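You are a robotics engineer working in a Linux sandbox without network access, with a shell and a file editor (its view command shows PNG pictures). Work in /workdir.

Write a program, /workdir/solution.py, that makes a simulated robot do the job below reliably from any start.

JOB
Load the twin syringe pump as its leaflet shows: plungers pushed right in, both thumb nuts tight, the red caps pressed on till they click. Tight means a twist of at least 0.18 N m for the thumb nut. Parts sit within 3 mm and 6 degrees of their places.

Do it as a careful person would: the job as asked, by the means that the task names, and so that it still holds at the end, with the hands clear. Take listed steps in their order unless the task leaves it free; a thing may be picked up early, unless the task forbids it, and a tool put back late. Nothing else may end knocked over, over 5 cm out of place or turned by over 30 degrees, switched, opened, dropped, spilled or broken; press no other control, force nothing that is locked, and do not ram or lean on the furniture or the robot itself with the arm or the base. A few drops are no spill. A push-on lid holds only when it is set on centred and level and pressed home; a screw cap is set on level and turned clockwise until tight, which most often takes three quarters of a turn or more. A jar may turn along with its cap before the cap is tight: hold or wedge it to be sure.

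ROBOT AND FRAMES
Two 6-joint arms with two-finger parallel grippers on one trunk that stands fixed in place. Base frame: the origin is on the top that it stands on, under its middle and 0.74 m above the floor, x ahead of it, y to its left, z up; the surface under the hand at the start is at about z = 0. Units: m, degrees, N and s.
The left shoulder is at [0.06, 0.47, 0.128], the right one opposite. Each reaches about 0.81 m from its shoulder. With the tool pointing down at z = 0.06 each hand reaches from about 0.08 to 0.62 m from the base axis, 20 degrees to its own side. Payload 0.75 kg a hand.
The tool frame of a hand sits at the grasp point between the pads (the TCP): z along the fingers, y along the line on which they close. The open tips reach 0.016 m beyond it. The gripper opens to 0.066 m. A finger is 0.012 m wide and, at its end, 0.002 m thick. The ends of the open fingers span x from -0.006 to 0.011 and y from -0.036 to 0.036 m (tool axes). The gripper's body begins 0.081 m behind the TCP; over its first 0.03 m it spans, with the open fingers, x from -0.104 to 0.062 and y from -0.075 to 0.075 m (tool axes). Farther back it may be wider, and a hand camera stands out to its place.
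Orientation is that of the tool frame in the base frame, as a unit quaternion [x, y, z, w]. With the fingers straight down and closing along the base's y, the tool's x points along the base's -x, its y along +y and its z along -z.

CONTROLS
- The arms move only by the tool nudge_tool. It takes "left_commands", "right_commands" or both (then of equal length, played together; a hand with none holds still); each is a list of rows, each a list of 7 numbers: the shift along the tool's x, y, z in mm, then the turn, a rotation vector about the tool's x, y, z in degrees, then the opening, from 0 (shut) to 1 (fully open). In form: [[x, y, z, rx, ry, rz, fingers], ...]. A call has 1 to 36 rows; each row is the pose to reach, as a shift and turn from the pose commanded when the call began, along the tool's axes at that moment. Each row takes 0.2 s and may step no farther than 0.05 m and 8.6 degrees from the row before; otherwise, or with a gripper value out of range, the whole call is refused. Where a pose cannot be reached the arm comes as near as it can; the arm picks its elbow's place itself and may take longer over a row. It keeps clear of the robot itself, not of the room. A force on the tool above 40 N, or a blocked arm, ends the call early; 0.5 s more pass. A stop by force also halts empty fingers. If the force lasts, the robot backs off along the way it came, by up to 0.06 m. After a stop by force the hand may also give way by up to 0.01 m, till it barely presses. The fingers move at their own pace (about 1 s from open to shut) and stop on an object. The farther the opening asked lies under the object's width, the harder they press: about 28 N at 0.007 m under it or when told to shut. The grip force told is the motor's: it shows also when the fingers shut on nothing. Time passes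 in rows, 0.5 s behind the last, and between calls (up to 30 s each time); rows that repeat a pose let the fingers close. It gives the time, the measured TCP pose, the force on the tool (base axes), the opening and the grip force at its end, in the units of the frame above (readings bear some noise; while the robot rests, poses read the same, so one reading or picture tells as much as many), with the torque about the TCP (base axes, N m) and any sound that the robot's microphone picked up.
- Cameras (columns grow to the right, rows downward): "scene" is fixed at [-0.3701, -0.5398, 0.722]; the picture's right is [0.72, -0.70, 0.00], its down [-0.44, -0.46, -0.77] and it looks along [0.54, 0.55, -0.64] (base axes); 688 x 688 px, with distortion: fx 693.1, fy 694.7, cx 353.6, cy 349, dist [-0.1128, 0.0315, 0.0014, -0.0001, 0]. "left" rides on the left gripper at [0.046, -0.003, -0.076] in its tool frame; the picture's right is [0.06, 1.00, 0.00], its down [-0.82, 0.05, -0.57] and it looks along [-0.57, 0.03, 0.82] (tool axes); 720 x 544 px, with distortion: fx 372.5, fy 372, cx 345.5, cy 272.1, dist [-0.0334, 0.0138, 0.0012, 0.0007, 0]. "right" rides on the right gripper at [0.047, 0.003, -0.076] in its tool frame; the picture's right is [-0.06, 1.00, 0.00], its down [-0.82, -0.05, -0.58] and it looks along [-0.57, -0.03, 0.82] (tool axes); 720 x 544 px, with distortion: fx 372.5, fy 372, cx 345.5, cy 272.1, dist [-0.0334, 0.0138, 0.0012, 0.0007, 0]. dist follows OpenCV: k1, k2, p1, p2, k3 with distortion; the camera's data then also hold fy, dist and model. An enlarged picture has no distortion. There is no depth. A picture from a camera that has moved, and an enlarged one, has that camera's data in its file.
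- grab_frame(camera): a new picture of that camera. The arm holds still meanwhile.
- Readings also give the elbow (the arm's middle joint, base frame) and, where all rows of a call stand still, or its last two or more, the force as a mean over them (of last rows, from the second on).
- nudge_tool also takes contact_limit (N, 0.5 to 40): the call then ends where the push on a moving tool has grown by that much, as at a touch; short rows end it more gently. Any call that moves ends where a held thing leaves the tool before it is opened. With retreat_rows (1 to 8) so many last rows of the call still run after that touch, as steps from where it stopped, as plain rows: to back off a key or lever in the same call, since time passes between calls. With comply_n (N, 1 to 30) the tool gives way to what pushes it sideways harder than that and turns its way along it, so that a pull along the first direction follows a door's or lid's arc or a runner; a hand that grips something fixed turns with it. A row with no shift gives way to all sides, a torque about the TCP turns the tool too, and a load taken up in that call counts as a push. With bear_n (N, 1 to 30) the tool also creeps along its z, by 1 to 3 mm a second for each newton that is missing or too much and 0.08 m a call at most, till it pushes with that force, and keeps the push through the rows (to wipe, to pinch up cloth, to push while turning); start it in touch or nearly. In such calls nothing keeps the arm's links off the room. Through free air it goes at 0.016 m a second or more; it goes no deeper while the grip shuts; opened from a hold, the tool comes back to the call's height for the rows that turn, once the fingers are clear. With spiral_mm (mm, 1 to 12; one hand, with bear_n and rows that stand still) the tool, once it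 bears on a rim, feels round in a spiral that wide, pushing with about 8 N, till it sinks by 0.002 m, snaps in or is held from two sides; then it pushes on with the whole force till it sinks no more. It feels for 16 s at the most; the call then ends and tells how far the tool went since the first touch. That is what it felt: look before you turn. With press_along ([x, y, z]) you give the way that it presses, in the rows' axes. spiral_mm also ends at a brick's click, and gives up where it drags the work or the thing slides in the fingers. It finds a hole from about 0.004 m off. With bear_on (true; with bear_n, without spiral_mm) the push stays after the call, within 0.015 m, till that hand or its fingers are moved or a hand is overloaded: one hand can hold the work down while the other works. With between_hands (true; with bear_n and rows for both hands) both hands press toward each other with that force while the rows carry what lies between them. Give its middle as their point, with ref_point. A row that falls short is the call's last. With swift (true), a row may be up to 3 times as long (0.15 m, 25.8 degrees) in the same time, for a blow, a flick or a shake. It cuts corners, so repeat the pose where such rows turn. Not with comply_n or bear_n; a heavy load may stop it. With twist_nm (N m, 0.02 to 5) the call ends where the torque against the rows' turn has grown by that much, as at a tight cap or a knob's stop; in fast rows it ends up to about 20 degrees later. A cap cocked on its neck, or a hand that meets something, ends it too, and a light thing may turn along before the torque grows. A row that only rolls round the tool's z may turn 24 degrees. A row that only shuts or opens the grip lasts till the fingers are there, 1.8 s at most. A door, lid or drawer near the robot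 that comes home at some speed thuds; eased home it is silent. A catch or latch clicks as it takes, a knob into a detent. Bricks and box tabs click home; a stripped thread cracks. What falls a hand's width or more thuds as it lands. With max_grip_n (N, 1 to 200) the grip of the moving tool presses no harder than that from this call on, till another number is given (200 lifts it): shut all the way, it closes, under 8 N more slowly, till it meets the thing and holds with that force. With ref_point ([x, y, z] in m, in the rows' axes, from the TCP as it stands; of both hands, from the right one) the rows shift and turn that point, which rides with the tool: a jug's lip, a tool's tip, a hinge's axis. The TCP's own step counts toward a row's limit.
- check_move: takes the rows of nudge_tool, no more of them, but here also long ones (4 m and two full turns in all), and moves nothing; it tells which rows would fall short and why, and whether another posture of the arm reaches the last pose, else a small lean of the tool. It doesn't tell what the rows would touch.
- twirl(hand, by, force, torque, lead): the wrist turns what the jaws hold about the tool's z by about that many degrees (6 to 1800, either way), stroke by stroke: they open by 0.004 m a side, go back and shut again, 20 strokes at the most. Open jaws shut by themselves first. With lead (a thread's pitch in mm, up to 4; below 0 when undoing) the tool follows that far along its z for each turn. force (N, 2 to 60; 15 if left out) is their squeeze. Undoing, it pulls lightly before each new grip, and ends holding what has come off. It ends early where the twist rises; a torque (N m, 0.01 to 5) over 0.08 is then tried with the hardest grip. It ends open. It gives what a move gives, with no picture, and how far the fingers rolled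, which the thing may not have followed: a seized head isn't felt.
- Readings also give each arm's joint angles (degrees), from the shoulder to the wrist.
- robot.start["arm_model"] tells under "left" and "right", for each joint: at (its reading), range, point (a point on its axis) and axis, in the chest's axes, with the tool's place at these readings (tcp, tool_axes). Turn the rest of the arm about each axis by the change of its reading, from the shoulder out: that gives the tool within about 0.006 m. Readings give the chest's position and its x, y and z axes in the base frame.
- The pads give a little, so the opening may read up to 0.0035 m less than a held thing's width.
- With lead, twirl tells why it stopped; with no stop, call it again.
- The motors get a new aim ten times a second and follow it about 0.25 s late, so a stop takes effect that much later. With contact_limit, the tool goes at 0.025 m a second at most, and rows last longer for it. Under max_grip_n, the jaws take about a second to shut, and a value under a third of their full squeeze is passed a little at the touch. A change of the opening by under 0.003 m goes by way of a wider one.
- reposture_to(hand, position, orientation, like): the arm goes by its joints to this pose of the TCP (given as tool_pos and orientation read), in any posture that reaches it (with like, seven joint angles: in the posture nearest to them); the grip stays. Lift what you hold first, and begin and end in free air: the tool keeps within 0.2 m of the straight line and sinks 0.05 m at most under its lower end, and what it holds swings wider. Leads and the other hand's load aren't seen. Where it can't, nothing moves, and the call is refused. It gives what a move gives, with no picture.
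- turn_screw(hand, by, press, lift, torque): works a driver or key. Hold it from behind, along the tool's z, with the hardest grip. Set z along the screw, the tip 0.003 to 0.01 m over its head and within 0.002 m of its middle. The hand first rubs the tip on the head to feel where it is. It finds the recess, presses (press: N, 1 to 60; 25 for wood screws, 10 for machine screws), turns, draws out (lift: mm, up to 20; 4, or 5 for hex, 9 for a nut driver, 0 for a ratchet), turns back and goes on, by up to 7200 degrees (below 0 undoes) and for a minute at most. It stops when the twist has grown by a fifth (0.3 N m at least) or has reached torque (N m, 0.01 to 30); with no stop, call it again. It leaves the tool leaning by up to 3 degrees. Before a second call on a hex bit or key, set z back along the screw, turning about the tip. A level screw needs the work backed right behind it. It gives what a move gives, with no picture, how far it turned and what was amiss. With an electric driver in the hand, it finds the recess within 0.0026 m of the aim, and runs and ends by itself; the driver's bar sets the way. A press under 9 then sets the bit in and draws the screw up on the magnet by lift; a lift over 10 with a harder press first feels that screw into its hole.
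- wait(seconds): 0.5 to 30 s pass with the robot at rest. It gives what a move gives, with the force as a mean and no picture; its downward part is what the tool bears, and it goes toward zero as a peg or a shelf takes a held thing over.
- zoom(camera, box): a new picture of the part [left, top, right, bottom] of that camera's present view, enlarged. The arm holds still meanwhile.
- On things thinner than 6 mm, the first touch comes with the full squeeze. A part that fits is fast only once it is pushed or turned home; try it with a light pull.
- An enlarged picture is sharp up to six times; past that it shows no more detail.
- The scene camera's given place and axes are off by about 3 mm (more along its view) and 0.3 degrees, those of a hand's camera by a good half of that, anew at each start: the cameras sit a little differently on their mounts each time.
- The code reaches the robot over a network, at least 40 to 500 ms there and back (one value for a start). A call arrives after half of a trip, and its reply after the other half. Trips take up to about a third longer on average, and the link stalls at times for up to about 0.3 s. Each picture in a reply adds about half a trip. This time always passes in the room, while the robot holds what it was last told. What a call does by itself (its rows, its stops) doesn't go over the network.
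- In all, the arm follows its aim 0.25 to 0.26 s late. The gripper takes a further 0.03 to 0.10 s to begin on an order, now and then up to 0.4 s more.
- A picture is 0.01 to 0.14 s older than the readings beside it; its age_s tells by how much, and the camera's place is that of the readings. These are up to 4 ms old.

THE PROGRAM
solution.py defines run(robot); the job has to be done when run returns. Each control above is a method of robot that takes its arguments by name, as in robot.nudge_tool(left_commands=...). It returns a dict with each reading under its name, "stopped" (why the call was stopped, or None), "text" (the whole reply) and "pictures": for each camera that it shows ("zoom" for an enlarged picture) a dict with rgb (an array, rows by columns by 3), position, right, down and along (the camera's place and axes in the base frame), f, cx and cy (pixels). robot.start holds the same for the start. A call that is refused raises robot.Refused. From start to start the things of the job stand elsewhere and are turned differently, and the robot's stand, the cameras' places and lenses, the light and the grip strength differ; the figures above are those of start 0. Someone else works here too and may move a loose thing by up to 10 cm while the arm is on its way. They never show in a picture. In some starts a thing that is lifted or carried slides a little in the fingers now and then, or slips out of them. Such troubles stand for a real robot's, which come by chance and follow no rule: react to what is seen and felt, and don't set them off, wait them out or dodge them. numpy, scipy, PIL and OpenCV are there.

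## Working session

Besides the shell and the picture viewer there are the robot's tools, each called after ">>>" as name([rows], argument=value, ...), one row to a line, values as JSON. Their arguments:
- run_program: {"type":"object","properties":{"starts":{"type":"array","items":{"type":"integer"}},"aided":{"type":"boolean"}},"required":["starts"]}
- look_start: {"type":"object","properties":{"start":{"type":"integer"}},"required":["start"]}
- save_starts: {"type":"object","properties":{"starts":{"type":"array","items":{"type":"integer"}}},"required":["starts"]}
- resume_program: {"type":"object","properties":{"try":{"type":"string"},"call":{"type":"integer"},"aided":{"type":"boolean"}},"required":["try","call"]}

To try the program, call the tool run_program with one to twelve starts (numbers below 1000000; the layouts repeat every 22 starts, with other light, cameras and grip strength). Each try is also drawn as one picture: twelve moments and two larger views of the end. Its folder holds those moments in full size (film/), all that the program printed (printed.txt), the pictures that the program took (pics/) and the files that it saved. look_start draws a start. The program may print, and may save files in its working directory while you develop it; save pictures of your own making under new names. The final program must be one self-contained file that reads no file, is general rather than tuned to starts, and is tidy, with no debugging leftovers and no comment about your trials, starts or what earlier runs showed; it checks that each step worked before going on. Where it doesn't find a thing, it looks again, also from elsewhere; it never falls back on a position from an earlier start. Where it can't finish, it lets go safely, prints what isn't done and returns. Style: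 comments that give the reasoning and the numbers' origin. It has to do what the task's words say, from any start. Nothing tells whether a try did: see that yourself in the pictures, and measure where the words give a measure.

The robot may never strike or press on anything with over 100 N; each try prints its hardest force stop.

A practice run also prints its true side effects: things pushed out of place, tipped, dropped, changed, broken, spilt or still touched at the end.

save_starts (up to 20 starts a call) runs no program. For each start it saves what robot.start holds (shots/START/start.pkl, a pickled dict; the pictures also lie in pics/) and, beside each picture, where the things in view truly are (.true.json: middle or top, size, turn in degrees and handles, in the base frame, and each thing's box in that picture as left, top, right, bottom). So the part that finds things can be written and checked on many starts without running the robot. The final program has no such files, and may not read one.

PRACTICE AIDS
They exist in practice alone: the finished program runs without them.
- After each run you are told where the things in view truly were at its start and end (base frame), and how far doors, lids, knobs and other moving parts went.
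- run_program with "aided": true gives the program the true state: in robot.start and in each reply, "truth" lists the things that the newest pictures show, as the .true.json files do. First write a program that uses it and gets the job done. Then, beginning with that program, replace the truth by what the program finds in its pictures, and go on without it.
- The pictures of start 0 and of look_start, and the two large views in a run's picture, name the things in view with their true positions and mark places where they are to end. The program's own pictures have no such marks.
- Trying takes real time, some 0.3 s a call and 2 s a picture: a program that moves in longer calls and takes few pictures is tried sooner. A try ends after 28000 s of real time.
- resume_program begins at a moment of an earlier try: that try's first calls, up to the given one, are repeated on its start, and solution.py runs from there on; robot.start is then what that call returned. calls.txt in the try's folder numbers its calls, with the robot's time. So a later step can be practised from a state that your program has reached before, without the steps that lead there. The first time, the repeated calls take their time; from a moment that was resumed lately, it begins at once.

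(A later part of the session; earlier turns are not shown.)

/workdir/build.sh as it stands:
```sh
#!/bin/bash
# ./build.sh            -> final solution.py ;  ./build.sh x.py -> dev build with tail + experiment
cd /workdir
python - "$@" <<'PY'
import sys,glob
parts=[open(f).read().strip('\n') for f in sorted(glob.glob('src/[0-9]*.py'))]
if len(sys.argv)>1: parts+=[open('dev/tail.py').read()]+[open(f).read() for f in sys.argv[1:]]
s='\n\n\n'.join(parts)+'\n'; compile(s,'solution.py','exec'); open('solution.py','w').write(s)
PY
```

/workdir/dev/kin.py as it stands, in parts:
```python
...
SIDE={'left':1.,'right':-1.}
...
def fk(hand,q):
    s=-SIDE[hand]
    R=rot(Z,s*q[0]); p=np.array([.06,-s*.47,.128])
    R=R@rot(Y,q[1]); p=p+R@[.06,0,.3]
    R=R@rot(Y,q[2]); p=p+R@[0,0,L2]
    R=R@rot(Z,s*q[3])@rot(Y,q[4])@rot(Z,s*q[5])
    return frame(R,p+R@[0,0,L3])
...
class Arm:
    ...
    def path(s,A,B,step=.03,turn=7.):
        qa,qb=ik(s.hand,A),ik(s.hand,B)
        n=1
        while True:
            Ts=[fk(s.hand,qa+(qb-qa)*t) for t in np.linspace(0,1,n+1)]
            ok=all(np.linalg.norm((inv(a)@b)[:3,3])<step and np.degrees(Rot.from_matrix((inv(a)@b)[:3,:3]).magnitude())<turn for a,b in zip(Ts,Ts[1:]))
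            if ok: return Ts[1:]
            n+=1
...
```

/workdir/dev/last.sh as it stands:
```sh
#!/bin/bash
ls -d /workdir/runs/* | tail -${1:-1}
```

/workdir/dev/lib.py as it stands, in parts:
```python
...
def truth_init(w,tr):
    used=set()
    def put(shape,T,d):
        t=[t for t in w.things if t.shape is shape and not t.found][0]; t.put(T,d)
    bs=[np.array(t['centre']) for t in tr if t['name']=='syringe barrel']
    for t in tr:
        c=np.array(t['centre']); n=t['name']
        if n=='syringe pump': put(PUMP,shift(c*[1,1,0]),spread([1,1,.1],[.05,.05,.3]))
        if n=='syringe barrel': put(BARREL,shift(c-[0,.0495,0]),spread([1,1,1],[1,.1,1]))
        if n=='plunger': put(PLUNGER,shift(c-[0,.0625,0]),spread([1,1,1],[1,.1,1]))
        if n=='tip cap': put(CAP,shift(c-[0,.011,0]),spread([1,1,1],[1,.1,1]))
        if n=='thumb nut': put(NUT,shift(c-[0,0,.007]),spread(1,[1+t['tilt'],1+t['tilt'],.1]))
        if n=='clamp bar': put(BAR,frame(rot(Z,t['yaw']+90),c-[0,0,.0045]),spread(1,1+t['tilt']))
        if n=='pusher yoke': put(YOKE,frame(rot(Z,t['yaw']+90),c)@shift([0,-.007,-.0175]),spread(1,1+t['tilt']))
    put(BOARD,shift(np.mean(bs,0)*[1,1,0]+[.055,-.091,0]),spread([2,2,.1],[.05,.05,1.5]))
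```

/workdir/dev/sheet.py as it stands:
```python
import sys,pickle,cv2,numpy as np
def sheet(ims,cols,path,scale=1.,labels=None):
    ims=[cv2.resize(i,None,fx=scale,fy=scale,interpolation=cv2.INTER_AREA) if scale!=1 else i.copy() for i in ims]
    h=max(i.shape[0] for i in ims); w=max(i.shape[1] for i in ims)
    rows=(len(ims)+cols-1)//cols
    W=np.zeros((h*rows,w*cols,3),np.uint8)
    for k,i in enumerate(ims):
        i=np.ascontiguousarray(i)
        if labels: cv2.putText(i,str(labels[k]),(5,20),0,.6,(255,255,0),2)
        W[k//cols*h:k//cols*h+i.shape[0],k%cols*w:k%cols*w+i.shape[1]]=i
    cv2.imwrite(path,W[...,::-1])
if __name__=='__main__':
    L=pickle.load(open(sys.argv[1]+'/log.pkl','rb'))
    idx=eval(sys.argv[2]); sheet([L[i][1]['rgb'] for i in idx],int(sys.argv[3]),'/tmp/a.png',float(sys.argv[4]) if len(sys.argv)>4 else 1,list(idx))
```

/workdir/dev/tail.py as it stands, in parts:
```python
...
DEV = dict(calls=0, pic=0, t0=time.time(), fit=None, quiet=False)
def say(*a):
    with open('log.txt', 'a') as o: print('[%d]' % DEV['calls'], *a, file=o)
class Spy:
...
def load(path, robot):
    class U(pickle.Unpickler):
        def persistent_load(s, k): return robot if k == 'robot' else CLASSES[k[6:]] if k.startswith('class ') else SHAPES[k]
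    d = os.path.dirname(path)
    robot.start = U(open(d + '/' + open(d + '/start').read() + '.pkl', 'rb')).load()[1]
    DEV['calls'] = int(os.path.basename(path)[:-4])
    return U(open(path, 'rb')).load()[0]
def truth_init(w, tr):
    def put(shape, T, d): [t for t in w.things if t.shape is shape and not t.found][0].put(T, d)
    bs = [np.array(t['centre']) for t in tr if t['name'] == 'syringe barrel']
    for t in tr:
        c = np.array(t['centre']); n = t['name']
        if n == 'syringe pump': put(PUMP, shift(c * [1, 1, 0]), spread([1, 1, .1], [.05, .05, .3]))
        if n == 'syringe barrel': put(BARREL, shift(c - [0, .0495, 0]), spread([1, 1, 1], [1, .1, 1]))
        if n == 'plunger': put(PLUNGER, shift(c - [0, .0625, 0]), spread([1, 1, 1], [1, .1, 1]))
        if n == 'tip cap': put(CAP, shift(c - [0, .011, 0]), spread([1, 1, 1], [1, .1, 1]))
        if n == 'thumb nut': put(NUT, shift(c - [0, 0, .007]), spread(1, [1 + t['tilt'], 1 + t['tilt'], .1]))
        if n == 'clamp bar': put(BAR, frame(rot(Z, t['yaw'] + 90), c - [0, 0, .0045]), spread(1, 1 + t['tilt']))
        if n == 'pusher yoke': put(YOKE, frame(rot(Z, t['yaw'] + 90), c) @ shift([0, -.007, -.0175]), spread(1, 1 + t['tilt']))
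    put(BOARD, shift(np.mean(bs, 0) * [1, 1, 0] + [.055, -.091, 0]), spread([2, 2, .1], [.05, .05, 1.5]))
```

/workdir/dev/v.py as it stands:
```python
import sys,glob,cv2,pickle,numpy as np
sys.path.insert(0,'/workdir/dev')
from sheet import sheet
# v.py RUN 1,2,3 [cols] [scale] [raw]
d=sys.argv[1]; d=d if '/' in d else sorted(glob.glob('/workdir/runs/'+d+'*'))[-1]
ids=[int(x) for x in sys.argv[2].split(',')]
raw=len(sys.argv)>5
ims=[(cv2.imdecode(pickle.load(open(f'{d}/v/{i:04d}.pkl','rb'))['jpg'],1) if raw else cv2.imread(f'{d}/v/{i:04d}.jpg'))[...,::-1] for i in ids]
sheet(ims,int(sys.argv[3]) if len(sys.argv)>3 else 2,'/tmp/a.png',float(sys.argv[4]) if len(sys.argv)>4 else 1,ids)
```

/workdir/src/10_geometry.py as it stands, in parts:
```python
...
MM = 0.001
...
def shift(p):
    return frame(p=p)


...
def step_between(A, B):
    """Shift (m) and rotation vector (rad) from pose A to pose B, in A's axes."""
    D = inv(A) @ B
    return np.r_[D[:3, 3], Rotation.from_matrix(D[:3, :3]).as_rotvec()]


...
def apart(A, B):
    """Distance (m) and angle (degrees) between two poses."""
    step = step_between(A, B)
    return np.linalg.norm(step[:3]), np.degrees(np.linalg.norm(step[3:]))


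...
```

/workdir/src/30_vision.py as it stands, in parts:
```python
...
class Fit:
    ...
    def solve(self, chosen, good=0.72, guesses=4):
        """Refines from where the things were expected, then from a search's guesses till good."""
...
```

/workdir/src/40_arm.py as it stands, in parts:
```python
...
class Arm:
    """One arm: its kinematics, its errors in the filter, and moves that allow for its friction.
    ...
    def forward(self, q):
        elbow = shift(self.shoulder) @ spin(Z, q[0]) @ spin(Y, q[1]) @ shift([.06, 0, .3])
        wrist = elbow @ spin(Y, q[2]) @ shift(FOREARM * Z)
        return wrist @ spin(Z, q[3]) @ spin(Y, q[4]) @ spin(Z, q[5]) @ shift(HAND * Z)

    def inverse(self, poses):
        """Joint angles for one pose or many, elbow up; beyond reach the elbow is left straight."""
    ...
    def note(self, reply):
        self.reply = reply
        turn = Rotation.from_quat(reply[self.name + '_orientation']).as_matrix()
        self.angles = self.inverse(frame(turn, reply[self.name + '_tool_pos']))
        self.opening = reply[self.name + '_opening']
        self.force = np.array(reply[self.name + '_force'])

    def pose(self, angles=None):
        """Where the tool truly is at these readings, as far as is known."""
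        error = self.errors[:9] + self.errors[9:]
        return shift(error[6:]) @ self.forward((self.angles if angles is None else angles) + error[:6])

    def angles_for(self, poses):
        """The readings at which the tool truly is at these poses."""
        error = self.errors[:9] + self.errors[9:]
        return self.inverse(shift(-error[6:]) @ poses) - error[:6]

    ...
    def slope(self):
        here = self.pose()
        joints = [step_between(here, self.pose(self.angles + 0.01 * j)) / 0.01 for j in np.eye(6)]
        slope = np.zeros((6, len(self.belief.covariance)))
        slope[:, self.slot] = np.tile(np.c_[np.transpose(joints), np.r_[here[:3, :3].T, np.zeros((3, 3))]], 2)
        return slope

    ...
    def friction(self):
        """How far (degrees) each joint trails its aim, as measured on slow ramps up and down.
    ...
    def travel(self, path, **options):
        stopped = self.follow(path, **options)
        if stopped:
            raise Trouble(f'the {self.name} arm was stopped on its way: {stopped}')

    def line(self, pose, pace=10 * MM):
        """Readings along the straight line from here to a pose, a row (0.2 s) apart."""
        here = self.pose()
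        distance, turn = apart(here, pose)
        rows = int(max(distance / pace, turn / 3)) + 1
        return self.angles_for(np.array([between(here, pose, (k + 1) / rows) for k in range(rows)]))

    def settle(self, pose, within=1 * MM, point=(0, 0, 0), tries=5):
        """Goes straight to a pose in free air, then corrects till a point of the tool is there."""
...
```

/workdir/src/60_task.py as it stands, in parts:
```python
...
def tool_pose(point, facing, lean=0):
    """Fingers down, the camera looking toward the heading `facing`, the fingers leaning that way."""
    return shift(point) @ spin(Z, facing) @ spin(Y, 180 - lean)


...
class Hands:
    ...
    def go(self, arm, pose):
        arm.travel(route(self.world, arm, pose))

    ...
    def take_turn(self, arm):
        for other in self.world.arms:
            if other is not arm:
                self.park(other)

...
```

View /tmp/a.png

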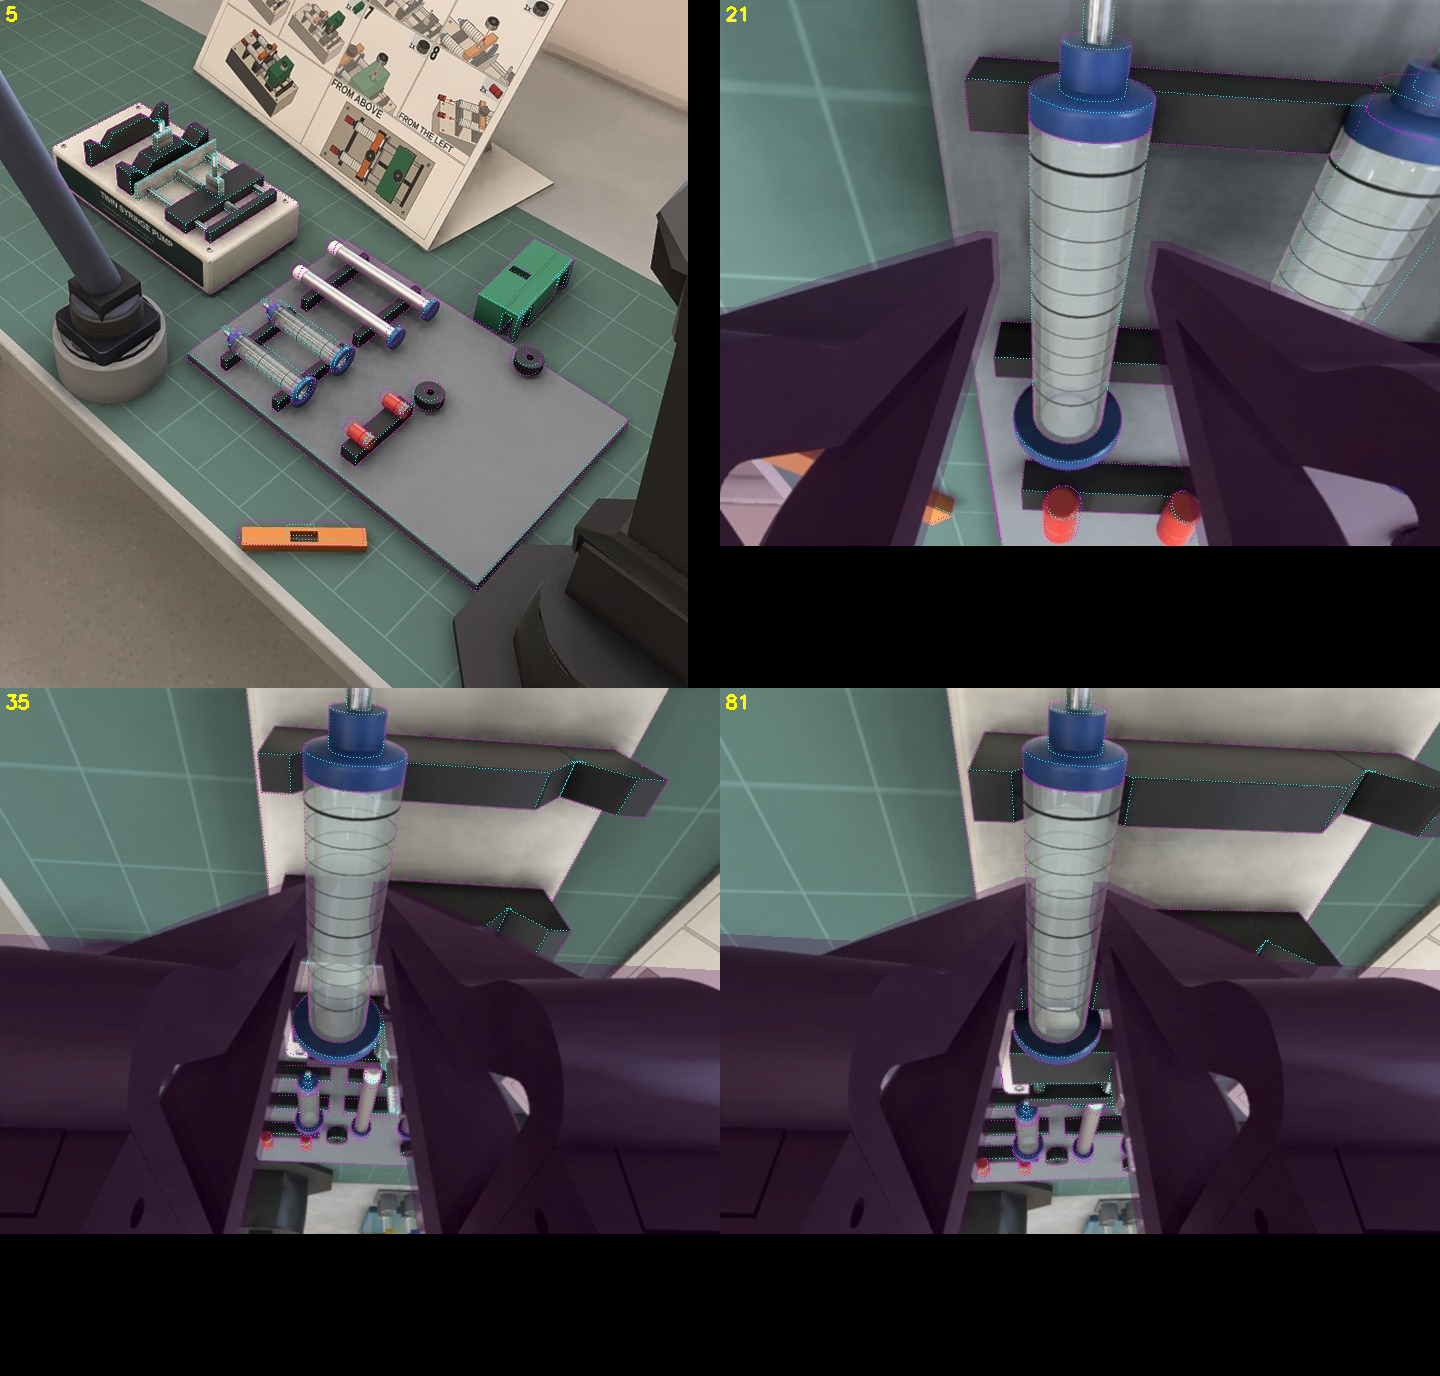

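```bash
cd /workdir
sed -i 's/put(PUMP, shift(c \* \[1, 1, 0\])/put(PUMP, shift(c * [1, 1, 0] + [0, 0, .007])/' dev/tail.py; sed -i 's/put(PUMP,shift(c\*\[1,1,0\])/put(PUMP,shift(c*[1,1,0]+[0,0,.007])/' dev/lib.py
cat > dev/x2.py <<'EOF'
def run(robot):
    truth=robot.start['truth']; robot=Spy(robot); job=Hands(robot); w=job.world
    truth_init(w,truth); rng=np.random.default_rng(1); log=[]
    _send=Arm.send
    def send(s,aims,**k):
        a0,q0,p0=s.aim.copy(),s.angles.copy(),s.play.copy(); r=_send(s,aims,**k)
        log.append(dict(arm=s.name,aim0=a0,q0=q0,play=p0,aims=np.array(aims),q=s.angles.copy(),want=DEV.get('want'),force=s.force,tq=s.reply[s.name+'_ft_torque'],ep=DEV.get('ep'))); return r
    Arm.send=send
    for arm,P in ((w.left,tool_pose([.146,.16,.16],-90,10)),(w.right,tool_pose([.2,.07,.17],90,15))):
        job.take_turn(arm); job.go(arm,P)
        for k in range(14):
            T=shift(rng.normal(size=3)*(2 if k%2 else 6)*MM)@P; DEV['want']=arm.angles_for(T); DEV['ep']=k
            arm.settle(T,.2*MM,tries=5)
        DEV['ep']=None
    pickle.dump(log,open('log.pkl','wb'))
EOF
./build.sh dev/x2.py
```

```text
(no output)
```

>>> run_program(starts=[2], aided=true)

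```text
start 2: the program ran to its end; ended at 129 s after 143 calls; force stops 0; side effects: none; picture: runs/009_start2/film.png
truly, at the start (base frame, m): syringe pump middle [0.18, 0.12, 0.056], turned -90.0 degrees; syringe barrel middle [0.112, -0.102, 0.029], turned -97.0 degrees; plunger middle [0.217, -0.108, 0.029], turned -101.0 degrees; syringe barrel middle [0.162, -0.104, 0.029], turned -95.0 degrees; plunger middle [0.267, -0.11, 0.029], turned -79.0 degrees; clamp bar middle [0.012, -0.29, 0.005], turned -138.0 degrees; pusher yoke middle [0.345, -0.249, 0.017], turned 30.0 degrees; tip cap middle [0.108, -0.213, 0.029], turned -2.0 degrees; thumb nut middle [0.213, -0.217, 0.017], turned 88.0 degrees; tip cap middle [0.153, -0.215, 0.029], turned -2.0 degrees; thumb nut middle [0.314, -0.159, 0.007], turned -81.0 degrees; parts board middle [0.189, -0.196, 0.013], turned -92.0 degrees; yellow collection tube middle [0.267, -0.552, 0.043], turned -90.0 degrees; blue collection tube middle [0.311, -0.552, 0.043], turned -90.0 degrees; red collection tube middle [0.355, -0.552, 0.043], turned -90.0 degrees
truly, at the end (base frame, m): syringe pump middle [0.18, 0.12, 0.056], turned -90.0 degrees; syringe barrel middle [0.112, -0.102, 0.029], turned -97.0 degrees; plunger middle [0.217, -0.108, 0.029], turned -101.0 degrees; syringe barrel middle [0.162, -0.104, 0.029], turned -95.0 degrees; clamp bar middle [0.012, -0.29, 0.005], turned -138.0 degrees; pusher yoke middle [0.345, -0.249, 0.017], turned 30.0 degrees; tip cap middle [0.108, -0.213, 0.029], turned -2.0 degrees; thumb nut middle [0.213, -0.217, 0.017], turned 88.0 degrees; tip cap middle [0.153, -0.215, 0.029], turned -2.0 degrees; syringe pump leaflet middle [0.466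, 0.088, 0.133], turned -92.0 degrees; parts board middle [0.189, -0.196, 0.013], turned -92.0 degrees
```

```bash
cd /workdir; cat > /tmp/p4.py <<'EOF'
import sys,pickle
sys.path.insert(0,'/workdir/dev')
from kin import *
np.set_printoptions(precision=2,suppress=True,linewidth=220,floatmode='fixed',sign=' ')
L=pickle.load(open(sys.argv[1]+'/log.pkl','rb'))
def F(h,q): s=-SIDE[h]; return fk(h,q*[s,1,1,s,1,s])
for x in L:
    if x['ep'] in (3,4,5):
        print(x['arm'][0],x['ep'],'want',x['want']-x['q0'],'daim',x['aims'][-1]-x['aim0'],'got',x['q']-x['q0'],'lead',(x['aims'][-1]-x['q'])[:3],'miss',(F(x['arm'],x['q'])-F(x['arm'],x['want']))[:3,3]*1e3)
EOF
python /tmp/p4.py $(dev/last.sh)
```

```text
l 3 want [ 0.45  0.76 -0.58 -0.03 -0.19  0.71] daim [ 1.09  1.61 -0.58 -0.10 -0.20  0.71] got [ 0.39  0.84 -0.77  0.08 -0.09  0.54] lead [ 0.58 -0.16 -0.49] miss [ 0.21 -0.56  0.51]
l 3 want [ 0.06 -0.08  0.18 -0.11 -0.09  0.18] daim [ 0.06 -0.73  0.55 -0.11 -0.09  0.18] got [ 0.18  0.08 -0.04 -0.33 -0.29  0.38] lead [ 0.45 -0.97  0.10] miss [ 0.61 -1.76  0.51]
l 3 want [-0.13 -0.16  0.22  0.21  0.20 -0.20] daim [-0.57 -0.16  0.22  0.21  0.32 -0.74] got [ 0.14 -0.09  0.00 -0.02  0.35  0.14] lead [-0.26 -1.04  0.32] miss [ 0.91 -0.36  0.81]
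l 3 want [-0.27 -0.07  0.22  0.24 -0.16 -0.34] daim [-0.27 -0.07  0.22  0.24 -0.26 -0.34] got [-0.24 -0.03  0.13 -0.01 -0.02 -0.32] lead [-0.29 -1.08  0.41] miss [-0.59 -0.16  0.21]
l 3 want [-0.03 -0.04  0.09  0.24 -0.14 -0.02] daim [-0.03 -0.04  0.09  0.24 -0.14  0.00] got [-0.41 -0.01  0.18  0.86 -0.35 -0.77] lead [ 0.10 -1.12  0.32] miss [-0.09 -0.26 -0.69]
l 4 want [-0.63  0.08  0.58 -0.46 -0.63 -0.28] daim [-0.88  1.00  0.58 -0.46 -0.78 -0.90] got [-0.98  0.03  0.77 -0.16 -1.00 -0.96] lead [ 0.19 -0.15  0.13] miss [-0.88 -0.52 -0.61]
l 4 want [ 0.35  0.05 -0.19 -0.29  0.37  0.68] daim [ 0.51  0.05 -0.55 -0.29  0.37  0.68] got [ 0.00  0.14  0.03 -0.32  0.34  0.27] lead [ 0.69 -0.24 -0.45] miss [-2.18  0.38 -1.71]
l 4 want [ 0.34 -0.09 -0.22  0.02  0.03  0.41] daim [ 0.34 -0.79 -0.22  0.00  0.00  0.41] got [ 0.26 -0.01 -0.08 -0.34  0.10  0.54] lead [ 0.78 -1.02 -0.58] miss [-1.78  0.38 -1.21]
l 4 want [ 0.08 -0.08 -0.13  0.36 -0.08 -0.13] daim [ 0.08 -0.08 -0.13  0.36 -0.29 -0.74] got [ 0.08 -0.00 -0.29  0.34 -0.06 -0.04] lead [ 0.78 -1.10 -0.43] miss [ 0.12 -0.72  0.39]
l 4 want [ 0.00 -0.08  0.15  0.02 -0.02 -0.09] daim [ 0.00 -0.08  0.64  0.00  0.00 -0.09] got [ 0.20 -0.20  0.20 -0.11 -0.31 -0.16] lead [ 0.57 -0.98  0.01] miss [ 0.92 -0.52  0.59]
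l 5 want [ 0.93  0.12 -0.51 -0.06  0.82  1.24] daim [ 1.00  0.90 -0.97 -0.27  0.82  1.85] got [ 0.89  0.01 -0.03  0.04  0.19  1.12] lead [ 0.68 -0.09 -0.93] miss [ 0.10  0.22 -1.72]
l 5 want [ 0.03  0.11 -0.47 -0.09  0.63  0.12] daim [ 0.03  0.11 -0.47 -0.09  0.63  0.12] got [ 0.42  0.20 -0.54 -0.52  1.18  0.72] lead [ 0.29 -0.19 -0.87] miss [ 0.30  1.62 -0.42]
l 5 want [-0.39 -0.10  0.06  0.43 -0.55 -0.60] daim [-0.54 -0.84  0.64  0.43 -0.55 -0.72] got [ 0.04  0.05  0.00  0.10 -0.26  0.01] lead [-0.29 -1.09 -0.23] miss [ 1.10  0.92 -0.62]
l 5 want [-0.43 -0.15  0.06  0.33 -0.29 -0.61] daim [-0.43 -0.15  0.06  0.33 -0.29 -0.61] got [-0.49 -0.32  0.08  0.71 -0.15 -0.73] lead [-0.23 -0.92 -0.25] miss [ 0.60  0.92  0.68]
l 5 want [ 0.06  0.17 -0.02 -0.38 -0.14  0.11] daim [ 0.64  0.89  0.00 -0.38 -0.14  0.74] got [ 0.19 -0.14  0.16 -0.44 -0.57  0.44] lead [ 0.22  0.11 -0.41] miss [ 0.70 -0.28  0.98]
r 3 want [ 0.50 -1.25  2.54 -0.25 -1.41  0.42] daim [ 1.06 -2.76  3.17 -0.30 -1.73  0.42] got [ 0.35 -1.48  3.11 -0.32 -1.81  0.58] lead [ 0.33 -1.48  0.27] miss [ 1.44 -1.06 -0.90]
r 3 want [ 0.15  0.23 -0.57  0.07  0.40 -0.16] daim [ 0.15  1.30 -0.57  0.17  0.40 -0.74] got [ 0.07 -0.11  0.31  0.25  0.21 -0.28] lead [ 0.41 -0.07 -0.61] miss [-0.56 -2.36 -1.80]
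r 3 want [ 0.07  0.35 -0.88 -0.18  0.18  0.12] daim [ 0.07  0.35 -0.88 -0.18  0.18  0.59] got [ 0.03  0.19 -0.82 -0.03  0.37  0.07] lead [ 0.45  0.09 -0.67] miss [-0.36 -0.86  1.00]
r 3 want [ 0.04  0.16 -0.07 -0.15 -0.18  0.05] daim [ 0.04  0.16 -0.07 -0.15 -0.32  0.05] got [ 0.17  0.24 -0.39 -0.26 -0.51  0.02] lead [ 0.32 -0.00 -0.34] miss [-0.26  2.34  1.40]
r 3 want [-0.13 -0.09  0.33  0.11  0.33  0.03] daim [-0.64 -1.62  0.64  0.21  0.33  0.00] got [ 0.10 -0.08  0.14 -0.17  0.40  0.21] lead [-0.42 -1.54  0.15] miss [-1.16  0.64  0.90]
r 4 want [-1.23 -1.43  1.34  0.53  0.27 -1.18] daim [-1.23 -1.43  1.34  0.53  0.28 -1.64] got [-1.21 -1.11  0.50  0.69  0.72 -0.97] lead [-0.44 -1.86  0.99] miss [-0.37  1.53  1.71]
r 4 want [-0.03 -0.31  0.84 -0.16 -0.45 -0.21] daim [ 0.00 -0.31  0.84 -0.21 -0.45 -0.21] got [-0.05 -0.31  0.97  0.15 -0.45 -0.27] lead [-0.39 -1.87  0.86] miss [-0.87 -0.17 -0.79]
r 4 want [ 0.03 -0.01 -0.13 -0.31 -0.00  0.06] daim [ 0.00  0.00 -0.64 -0.31  0.00  0.74] got [ 0.03 -0.28  0.34 -0.48 -0.20  0.06] lead [-0.42 -1.58 -0.12] miss [ 0.23 -1.17 -0.09]
r 4 want [-0.00  0.28 -0.47  0.17  0.20 -0.00] daim [ 0.00  1.60 -0.47  0.21  0.31  0.00] got [-0.14  0.22 -0.48  0.27  0.26  0.03] lead [-0.29 -0.20 -0.12] miss [ 0.83 -0.47  0.61]
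r 4 want [ 0.13  0.06  0.01 -0.10 -0.06 -0.03] daim [ 0.61  0.06  0.00 -0.17 -0.25  0.00] got [-0.11  0.20 -0.04 -0.07 -0.08 -0.19] lead [ 0.43 -0.34 -0.07] miss [ 2.23 -0.27 -0.99]
r 5 want [ 0.95  0.40  0.32 -0.20 -0.84  0.82] daim [ 0.95  0.48  0.90 -0.20 -0.85  0.82] got [ 1.14  0.45  0.82 -0.37 -0.88  0.77] lead [ 0.24 -0.31  0.01] miss [-1.66 -1.10 -3.57]
r 5 want [-0.19 -0.05 -0.51  0.16  0.04  0.06] daim [-0.64 -1.29 -0.51  0.20  0.26  0.06] got [ 0.00  0.01 -0.68  0.11  0.44  0.28] lead [-0.40 -1.60  0.17] miss [-1.86 -0.30  0.13]
r 5 want [-0.19 -0.06  0.17  0.05 -0.40 -0.22] daim [-0.19 -0.06  0.51  0.05 -0.40 -0.74] got [-0.11 -0.05 -0.10  0.10 -0.15  0.05] lead [-0.48 -1.60  0.78] miss [-0.96  0.30  1.43]
r 5 want [-0.09 -0.00  0.27 -0.04 -0.25 -0.27] daim [-0.09  0.00  0.27 -0.21 -0.25 -0.27] got [-0.12  0.06  0.30 -0.11 -0.65 -0.31] lead [-0.45 -1.67  0.76] miss [ 0.94  1.10 -0.47]
r 5 want [ 0.04 -0.07 -0.03  0.07  0.40  0.05] daim [ 0.64 -0.07  0.00  0.17  0.40  0.74] got [ 0.03 -0.16  0.27 -0.10  0.20  0.04] lead [ 0.16 -1.58  0.49] miss [ 0.54 -0.50 -0.77]
```

```bash
cd /workdir; cat > dev/x2.py <<'EOF'
def run(robot):
    truth=robot.start['truth']; robot=Spy(robot); job=Hands(robot); w=job.world
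    truth_init(w,truth); np.set_printoptions(precision=2,floatmode='fixed',sign=' ')
    arm=w.left; P=tool_pose([.146,.16,.16],-90,10)
    job.go(arm,P); A=arm.aim.copy(); T=arm.forward(A)
    def rep(tag): say(tag,'lead',A-arm.angles,'xyz',(arm.forward(arm.angles)-T)[:3,3]*1e3,'F',arm.force)
    for k in range(8): arm.send([A]); rep('zero row')
    for k in range(4): arm.note(robot.wait(seconds=.5)); rep('wait .5')
    for sgn in (1,-1):
        for n in (1,6,20):
            arm.send([arm.inverse(shift(sgn*np.array([.01,.01,.01]))@T)]*2+[A]*min(n,18)); rep('from %d hold %d'%(sgn,n))
        arm.note(robot.wait(seconds=10)); rep('wait 10')
        arm.note(robot.wait(seconds=30)); rep('wait 30')
    for k in range(6):
        sgn=(-1)**k
        d=np.array([.6,1.,.6,.2,.3,.7])*sgn
        arm.send([arm.inverse(shift(sgn*np.array([.01,.01,.01]))@T)]*2+[A+d*f for f in (1,1,-.8,-.8,.6,.6,-.45,-.45,.3,.3,-.15,-.15,0)]); rep('dither')
EOF
./build.sh dev/x2.py
```

```text
(no output)
```

>>> run_program(starts=[2], aided=true)

```text
start 2: the program ran to its end; ended at 135 s after 29 calls; force stops 0; side effects: none; picture: runs/010_start2/film.png
truly, at the start (base frame, m): syringe pump middle [0.18, 0.12, 0.056], turned -90.0 degrees; syringe barrel middle [0.112, -0.102, 0.029], turned -97.0 degrees; plunger middle [0.217, -0.108, 0.029], turned -101.0 degrees; syringe barrel middle [0.162, -0.104, 0.029], turned -95.0 degrees; plunger middle [0.267, -0.11, 0.029], turned -79.0 degrees; clamp bar middle [0.012, -0.29, 0.005], turned -138.0 degrees; pusher yoke middle [0.345, -0.249, 0.017], turned 30.0 degrees; tip cap middle [0.108, -0.213, 0.029], turned -2.0 degrees; thumb nut middle [0.213, -0.217, 0.017], turned 88.0 degrees; tip cap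 middle [0.153, -0.215, 0.029], turned -2.0 degrees; thumb nut middle [0.314, -0.159, 0.007], turned -81.0 degrees; parts board middle [0.189, -0.196, 0.013], turned -92.0 degrees; yellow collection tube middle [0.267, -0.552, 0.043], turned -90.0 degrees; blue collection tube middle [0.311, -0.552, 0.043], turned -90.0 degrees; red collection tube middle [0.355, -0.552, 0.043], turned -90.0 degrees
truly, at the end (base frame, m): syringe pump middle [0.18, 0.12, 0.056], turned -90.0 degrees; syringe barrel middle [0.112, -0.102, 0.029], turned -97.0 degrees; plunger middle [0.217, -0.108, 0.029], turned -101.0 degrees; syringe barrel middle [0.162, -0.104, 0.029], turned -95.0 degrees; plunger middle [0.267, -0.11, 0.029], turned -79.0 degrees; clamp bar middle [0.012, -0.29, 0.005], turned -138.0 degrees; pusher yoke middle [0.345, -0.249, 0.017], turned 30.0 degrees; tip cap middle [0.108, -0.213, 0.029], turned -2.0 degrees; thumb nut middle [0.213, -0.217, 0.017], turned 88.0 degrees; tip cap middle [0.153, -0.215, 0.029], turned -2.0 degrees; thumb nut middle [0.314, -0.159, 0.007], turned -81.0 degrees; parts board middle [0.189, -0.196, 0.013], turned -92.0 degrees; syringe pump leaflet middle [0.466, 0.088, 0.133], turned -92.0 degrees; yellow collection tube middle [0.267, -0.552, 0.043], turned -90.0 degrees; blue collection tube middle [0.311, -0.552, 0.043], turned -90.0 degrees; red collection tube middle [0.355, -0.552, 0.043], turned -90.0 degrees
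```

```bash
cd /workdir; cat $(dev/last.sh)/log.txt
```

```text
[2] zero row lead [-0.30 -0.23  0.09 -1.01 -0.20  0.71] xyz [ 4.61  1.56 -1.02] F [ 1.10 -1.50  2.60]
[3] zero row lead [-0.29 -0.21  0.05 -1.01 -0.18  0.73] xyz [ 4.51  1.66 -1.12] F [ 0.40 -1.00  2.90]
[4] zero row lead [-0.29 -0.21  0.04 -1.01 -0.16  0.73] xyz [ 4.51  1.66 -1.22] F [ 1.30 -1.10  2.50]
[5] zero row lead [-0.27 -0.19 -0.00 -1.01 -0.14  0.74] xyz [ 4.41  1.76 -1.32] F [-0.60 -0.10  2.70]
[6] zero row lead [-0.23 -0.20  0.01 -1.02 -0.13  0.79] xyz [ 4.21  1.66 -1.32] F [ 1.30 -0.10  3.10]
[7] zero row lead [-0.25 -0.25  0.04 -0.96 -0.23  0.74] xyz [ 4.11  1.76 -1.42] F [-0.10  0.10  3.20]
[8] zero row lead [-0.25 -0.25  0.03 -0.96 -0.21  0.74] xyz [ 4.11  1.76 -1.52] F [ 1.60  0.60  1.70]
[9] zero row lead [-0.25 -0.23 -0.01 -0.94 -0.19  0.58] xyz [ 4.01  1.86 -1.62] F [ 0.70 -0.20  1.20]
[10] wait .5 lead [-0.25 -0.24 -0.03 -0.94 -0.17  0.58] xyz [ 4.01  1.86 -1.72] F [ 0.70 -0.50  1.40]
[11] wait .5 lead [-0.24 -0.22 -0.06 -0.95 -0.15  0.59] xyz [ 3.91  1.96 -1.82] F [ 0.20  0.40  1.90]
[12] wait .5 lead [-0.22 -0.20 -0.10 -0.95 -0.13  0.60] xyz [ 3.81  2.06 -1.92] F [ 1.10  1.30  2.60]
[13] wait .5 lead [-0.21 -0.20 -0.12 -0.95 -0.11  0.62] xyz [ 3.71  2.06 -2.02] F [ 0.60  0.90  2.00]
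[14] from 1 hold 1 lead [-0.10 -0.07 -0.08 -0.83 -0.23  0.36] xyz [ 2.71  2.06 -1.12] F [ 0.70  0.20  2.60]
[15] from 1 hold 6 lead [-0.10  0.05 -0.30 -0.94  0.07  0.40] xyz [ 3.01  2.26 -1.52] F [ 1.40  0.20  3.40]
[16] from 1 hold 20 lead [-0.18 -0.12 -0.33 -0.98 -0.15  0.33] xyz [ 3.31  3.16 -2.72] F [-0.10  4.20  0.50]
[17] wait 10 lead [-0.09 -0.19 -0.25 -1.00 -0.14  0.42] xyz [ 3.01  2.66 -2.72] F [ 0.90  2.50 -0.80]
[18] wait 30 lead [-0.05 -0.34 -0.07 -0.93 -0.28  0.29] xyz [ 2.71  2.06 -2.62] F [ 0.90  0.50  0.50]
[19] from -1 hold 1 lead [ 0.77 -1.23 -0.08 -1.31 -0.12  1.22] xyz [-0.29  0.36 -7.62] F [-1.00 -3.30 -3.70]
[20] from -1 hold 6 lead [ 0.44 -0.81 -0.06 -1.12 -0.37  0.92] xyz [ 0.61  1.56 -5.22] F [-0.40 -4.00 -1.90]
[21] from -1 hold 20 lead [ 0.49 -0.79 -0.11 -1.17 -0.23  0.89] xyz [ 0.61  1.36 -5.32] F [-0.40 -5.50 -1.80]
[22] wait 10 lead [ 0.32 -0.67 -0.12 -1.04 -0.30  0.68] xyz [ 1.01  1.76 -4.72] F [ 0.20 -3.50 -0.40]
[23] wait 30 lead [ 0.32 -0.46 -0.09 -1.17 -0.33  0.89] xyz [ 1.41  1.96 -3.42] F [ 0.30 -0.60  0.10]
[24] dither lead [ 0.25 -0.41 -0.31 -0.84 -0.17  0.22] xyz [ 0.61  2.26 -4.22] F [ 0.30  2.30 -1.50]
[25] dither lead [ 0.00 -0.15 -0.60 -1.15 -0.30  0.32] xyz [ 2.31  4.86 -4.52] F [-1.00  5.00 -1.60]
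[26] dither lead [ 0.14 -0.55 -0.26 -0.90  0.02  0.44] xyz [ 1.71  1.56 -4.62] F [ 1.50 -2.90  1.80]
[27] dither lead [ 0.46 -0.52 -0.02 -0.97 -0.65  0.32] xyz [-0.19  2.26 -3.52] F [ 0.70 -3.10  0.70]
[28] dither lead [ 0.16 -0.77 -0.20 -0.90 -0.07  0.46] xyz [ 1.61  1.46 -5.62] F [ 0.40 -0.70 -1.20]
[29] dither lead [ 0.52 -0.59 -0.32 -0.93 -0.12  0.51] xyz [-0.49  1.76 -5.32] F [-1.70  1.50 -1.70]
```

```bash
cd /workdir; cat > dev/x2.py <<'EOF'
def run(robot):
    truth=robot.start['truth']; robot=Spy(robot); job=Hands(robot); w=job.world
    truth_init(w,truth); np.set_printoptions(precision=2,floatmode='fixed',sign=' ')
    for arm,P in ((w.left,tool_pose([.146,.16,.16],-90,10)),(w.right,tool_pose([.2,.07,.17],90,15))):
        job.take_turn(arm); job.go(arm,P); A=arm.aim.copy(); T=arm.forward(A)
        d=np.array([1.5,-2.5,1.5,1,1,1.5])
        for n,opt in ((1,{}),(4,{}),(18,{}),(54,{})):
            Q=[];Pp=[]
            for k in range(7):
                arm.send([A+d]*2)
                arm.send([A+d*(1-(i+1)/n) for i in range(n)]+[A],**opt)
                Q.append(A-arm.angles); Pp.append((arm.forward(arm.angles)-T)[:3,3]*1e3)
            say(arm.name,n,'lead',np.mean(Q,0),'sd',np.std(Q,0),'xyz sd',np.std(Pp,0))
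        # staircase in z, 0.5 mm a call
        Pp=[]
        for k in range(16):
            arm.send([arm.inverse(shift(-Z*k*.0005)@T)]); Pp.append((arm.forward(arm.angles)-T)[:3,3]*1e3)
        say(np.array(Pp).T)
EOF
./build.sh dev/x2.py
```

```text
(no output)
```

>>> run_program(starts=[2], aided=true)

```text
start 2: the program ran to its end; ended at 375 s after 177 calls; force stops 0; side effects: none; picture: runs/011_start2/film.png
truly, at the start (base frame, m): syringe pump middle [0.18, 0.12, 0.056], turned -90.0 degrees; syringe barrel middle [0.112, -0.102, 0.029], turned -97.0 degrees; plunger middle [0.217, -0.108, 0.029], turned -101.0 degrees; syringe barrel middle [0.162, -0.104, 0.029], turned -95.0 degrees; plunger middle [0.267, -0.11, 0.029], turned -79.0 degrees; clamp bar middle [0.012, -0.29, 0.005], turned -138.0 degrees; pusher yoke middle [0.345, -0.249, 0.017], turned 30.0 degrees; tip cap middle [0.108, -0.213, 0.029], turned -2.0 degrees; thumb nut middle [0.213, -0.217, 0.017], turned 88.0 degrees; tip cap middle [0.153, -0.215, 0.029], turned -2.0 degrees; thumb nut middle [0.314, -0.159, 0.007], turned -81.0 degrees; parts board middle [0.189, -0.196, 0.013], turned -92.0 degrees; yellow collection tube middle [0.267, -0.552, 0.043], turned -90.0 degrees; blue collection tube middle [0.311, -0.552, 0.043], turned -90.0 degrees; red collection tube middle [0.355, -0.552, 0.043], turned -90.0 degrees
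truly, at the end (base frame, m): syringe pump middle [0.18, 0.12, 0.056], turned -90.0 degrees; syringe barrel middle [0.112, -0.102, 0.029], turned -97.0 degrees; plunger middle [0.217, -0.108, 0.029], turned -101.0 degrees; syringe barrel middle [0.162, -0.104, 0.029], turned -95.0 degrees; clamp bar middle [0.012, -0.29, 0.005], turned -138.0 degrees; pusher yoke middle [0.345, -0.249, 0.017], turned 30.0 degrees; tip cap middle [0.108, -0.213, 0.029], turned -2.0 degrees; thumb nut middle [0.213, -0.217, 0.017], turned 88.0 degrees; tip cap middle [0.153, -0.215, 0.029], turned -2.0 degrees; thumb nut middle [0.314, -0.159, 0.007], turned -81.0 degrees; syringe pump leaflet middle [0.466, 0.088, 0.133], turned -92.0 degrees; parts board middle [0.189, -0.196, 0.013], turned -92.0 degrees
```

```bash
cd /workdir; cat $(dev/last.sh)/log.txt
```

```text
[16] left 1 lead [ 0.06  0.00 -0.93 -1.15 -0.12  0.27] sd [ 0.15  0.18  0.27  0.15  0.14  0.30] xyz sd [ 0.59  1.17  0.83]
[30] left 4 lead [ 0.03 -0.03 -0.88 -1.09 -0.06  0.22] sd [ 0.20  0.15  0.22  0.17  0.19  0.28] xyz sd [ 0.77  0.69  0.35]
[44] left 18 lead [ 0.24  0.00 -0.90 -1.23 -0.12  0.48] sd [ 0.10  0.05  0.12  0.04  0.13  0.14] xyz sd [ 0.55  0.54  0.47]
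[72] left 54 lead [ 0.33 -0.05 -0.90 -1.22  0.01  0.67] sd [ 0.12  0.10  0.08  0.09  0.19  0.21] xyz sd [ 0.48  0.37  0.52]
[88] [[  0.91   1.11   1.11   1.11   0.91   0.91   1.01   1.11   1.01   1.11   1.11   1.11   1.31   1.01   1.01   0.91]
 [  4.46   3.86   3.86   2.96   2.66   2.66   2.06   1.76   1.96   1.36   1.26   1.26   0.96   0.96   1.06   1.36]
 [ -5.42  -5.42  -5.42  -5.72  -5.72  -5.72  -6.32  -6.42  -6.82  -7.12  -7.62  -7.82  -8.22  -9.02  -9.12 -10.22]]
[105] right 1 lead [-0.26 -0.19 -0.10  0.32 -0.49 -0.40] sd [ 0.16  0.16  0.32  0.12  0.18  0.20] xyz sd [ 1.36  0.70  0.90]
[119] right 4 lead [-0.27 -0.38  0.15  0.18 -0.55 -0.22] sd [ 0.09  0.18  0.30  0.15  0.19  0.15] xyz sd [ 0.50  0.48  1.32]
[133] right 18 lead [-0.29 -0.36  0.49  0.37 -0.75 -0.23] sd [ 0.07  0.22  0.31  0.22  0.23  0.18] xyz sd [ 0.50  0.49  0.70]
[161] right 54 lead [-0.20 -0.30  0.42  0.25 -0.64 -0.10] sd [ 0.06  0.13  0.26  0.13  0.18  0.15] xyz sd [ 0.54  0.61  0.88]
[177] [[-1.68 -1.18 -1.28 -0.88 -0.28 -0.18 -0.18  0.12 -0.08  0.02  0.02  0.12  0.42  0.52  0.32  0.42]
 [ 0.28  0.28  0.28  0.38  1.18  1.18  1.18  1.68  1.38  1.28  1.28  1.28  1.88  1.48  1.68  1.58]
 [-1.86 -1.76 -1.56 -1.56 -1.86 -1.96 -2.16 -2.16 -4.76 -4.96 -5.06 -5.16 -4.96 -7.66 -8.06 -8.26]]
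```

```bash
cd /workdir
cat > dev/x2.py <<'EOF'
def run(robot):
    truth=robot.start['truth']; robot=Spy(robot); job=Hands(robot); w=job.world
    truth_init(w,truth); np.set_printoptions(precision=2,floatmode='fixed',sign=' ')
    def fine(arm,T,comp,sig,rows,ori):
        here=arm.pose(); R=here[:3,:3]
        J=arm.slope()[:,arm.slot][:,:6]; J=np.r_[R@J[:3],R@J[3:]]; e=step_between(here,T); e=np.r_[R@e[:3],R@e[3:]]
        W=1/np.r_[.3e-3,.3e-3,1.5e-3,[np.radians(ori)]*3]
        A=J*W[:,None]; dq=np.linalg.solve(A.T@A+np.diag(1/np.array(sig)**2),A.T@(e*W))
        band=comp*arm.friction(); play=arm.play
        s=np.clip(dq/.08,-1,1)
        led=play+np.abs(s)*(np.where(s>0,np.maximum(play,band),np.minimum(play,-band))-play)
        d=dq+led-play; q0=arm.angles; a0=arm.aim
        arm.send([a0+d*(i+1)/rows for i in range(rows)])
        arm.play=np.clip(play+d-(arm.angles-q0),-1.3*arm.friction(),1.3*arm.friction())
    V=dict(A=(.85,[3]*6,6,1.),B=(.5,[3]*6,6,1.),C=(0,[3]*6,4,1.),D=(.7,[.12,.08,.12,1,1,1],6,1.),E=(.7,[.25,.15,.25,1,1,1],12,1.))
    for arm,P in ((w.left,tool_pose([.146,.16,.16],-90,10)),(w.right,tool_pose([.2,.07,.17],90,15))):
        job.take_turn(arm); job.go(arm,P)
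        for name,v in V.items():
            rng=np.random.default_rng(1); out=[]; ori=[]
            for k in range(8):
                T=shift(rng.normal(size=3)*4*MM)@P; arm.travel(arm.line(T)); row=[]
                for i in range(5):
                    row.append(np.linalg.norm((arm.pose()-T)[:2,3])*1e3)
                    if i<4: fine(arm,T,*v)
                out.append(row); ori.append(apart(arm.pose(),T)[1])
            out=np.array(out); say(arm.name,name,'rms',np.sqrt((out**2).mean(0)),'best so far',np.sqrt((np.minimum.accumulate(out,1)**2).mean(0)),'ori',np.mean(ori).round(2))
EOF
./build.sh dev/x2.py
```

```text
(no output)
```

>>> run_program(starts=[2,4], aided=true)

```text
start 2: the program ran to its end; ended at 702 s after 405 calls; force stops 0; side effects: none; picture: runs/012_start2/film.png
truly, at the start (base frame, m): syringe pump middle [0.18, 0.12, 0.056], turned -90.0 degrees; syringe barrel middle [0.112, -0.102, 0.029], turned -97.0 degrees; plunger middle [0.217, -0.108, 0.029], turned -101.0 degrees; syringe barrel middle [0.162, -0.104, 0.029], turned -95.0 degrees; plunger middle [0.267, -0.11, 0.029], turned -79.0 degrees; clamp bar middle [0.012, -0.29, 0.005], turned -138.0 degrees; pusher yoke middle [0.345, -0.249, 0.017], turned 30.0 degrees; tip cap middle [0.108, -0.213, 0.029], turned -2.0 degrees; thumb nut middle [0.213, -0.217, 0.017], turned 88.0 degrees; tip cap middle [0.153, -0.215, 0.029], turned -2.0 degrees; thumb nut middle [0.314, -0.159, 0.007], turned -81.0 degrees; parts board middle [0.189, -0.196, 0.013], turned -92.0 degrees; yellow collection tube middle [0.267, -0.552, 0.043], turned -90.0 degrees; blue collection tube middle [0.311, -0.552, 0.043], turned -90.0 degrees; red collection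 tube middle [0.355, -0.552, 0.043], turned -90.0 degrees
truly, at the end (base frame, m): syringe pump middle [0.18, 0.12, 0.056], turned -90.0 degrees; syringe barrel middle [0.112, -0.102, 0.029], turned -97.0 degrees; plunger middle [0.217, -0.108, 0.029], turned -101.0 degrees; syringe barrel middle [0.162, -0.104, 0.029], turned -95.0 degrees; plunger middle [0.267, -0.11, 0.029], turned -79.0 degrees; clamp bar middle [0.012, -0.29, 0.005], turned -138.0 degrees; pusher yoke middle [0.345, -0.249, 0.017], turned 30.0 degrees; tip cap middle [0.108, -0.213, 0.029], turned -2.0 degrees; thumb nut middle [0.213, -0.217, 0.017], turned 88.0 degrees; tip cap middle [0.153, -0.215, 0.029], turned -2.0 degrees; thumb nut middle [0.314, -0.159, 0.007], turned -81.0 degrees; syringe pump leaflet middle [0.466, 0.088, 0.133], turned -92.0 degrees; parts board middle [0.189, -0.196, 0.013], turned -92.0 degrees

start 4: the program ran to its end; ended at 706 s after 405 calls; force stops 0; side effects: none; picture: runs/012_start4/film.png
truly, at the start (base frame, m): syringe pump middle [0.18, 0.12, 0.056], turned -90.0 degrees; syringe barrel middle [0.08, -0.114, 0.029], turned -95.0 degrees; plunger middle [0.185, -0.117, 0.029], turned -107.0 degrees; syringe barrel middle [0.13, -0.114, 0.029], turned -94.0 degrees; plunger middle [0.235, -0.117, 0.029], turned -89.0 degrees; clamp bar middle [0.012, -0.285, 0.01], turned 122.0 degrees; pusher yoke middle [0.145, -0.325, 0.027], turned 165.0 degrees; tip cap middle [0.08, -0.225, 0.029], turned 0.0 degrees; thumb nut middle [0.185, -0.225, 0.017], turned 90.0 degrees; tip cap middle [0.125, -0.225, 0.029], turned 0.0 degrees; green collection tube middle [0.399, -0.552, 0.043], turned -90.0 degrees; red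 collection tube middle [0.355, -0.552, 0.043], turned -90.0 degrees; vacuum gauge middle [0.449, -0.552, 0.03], turned -90.0 degrees; extraction cartridge middle [0.399, -0.6, 0.043], turned -90.0 degrees; blue collection tube middle [0.311, -0.552, 0.043], turned -90.0 degrees; extraction cartridge middle [0.355, -0.598, 0.043], turned -90.0 degrees
truly, at the end (base frame, m): syringe pump middle [0.18, 0.12, 0.056], turned -90.0 degrees; syringe barrel middle [0.08, -0.114, 0.029], turned -95.0 degrees; plunger middle [0.185, -0.117, 0.029], turned -107.0 degrees; syringe barrel middle [0.13, -0.114, 0.029], turned -94.0 degrees; plunger middle [0.235, -0.117, 0.029], turned -89.0 degrees; clamp bar middle [0.012, -0.285, 0.01], turned 122.0 degrees; pusher yoke middle [0.145, -0.325, 0.027], turned 165.0 degrees; tip cap middle [0.08, -0.225, 0.029], turned 0.0 degrees; thumb nut middle [0.185, -0.225, 0.017], turned 90.0 degrees; tip cap middle [0.125, -0.225, 0.029], turned 0.0 degrees; thumb nut middle [0.316, -0.311, 0.007], turned 150.0 degrees; syringe pump leaflet middle [0.462, -0.021, 0.133], turned -91.0 degrees; parts board middle [0.16, -0.205, 0.013], turned -90.0 degrees
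```

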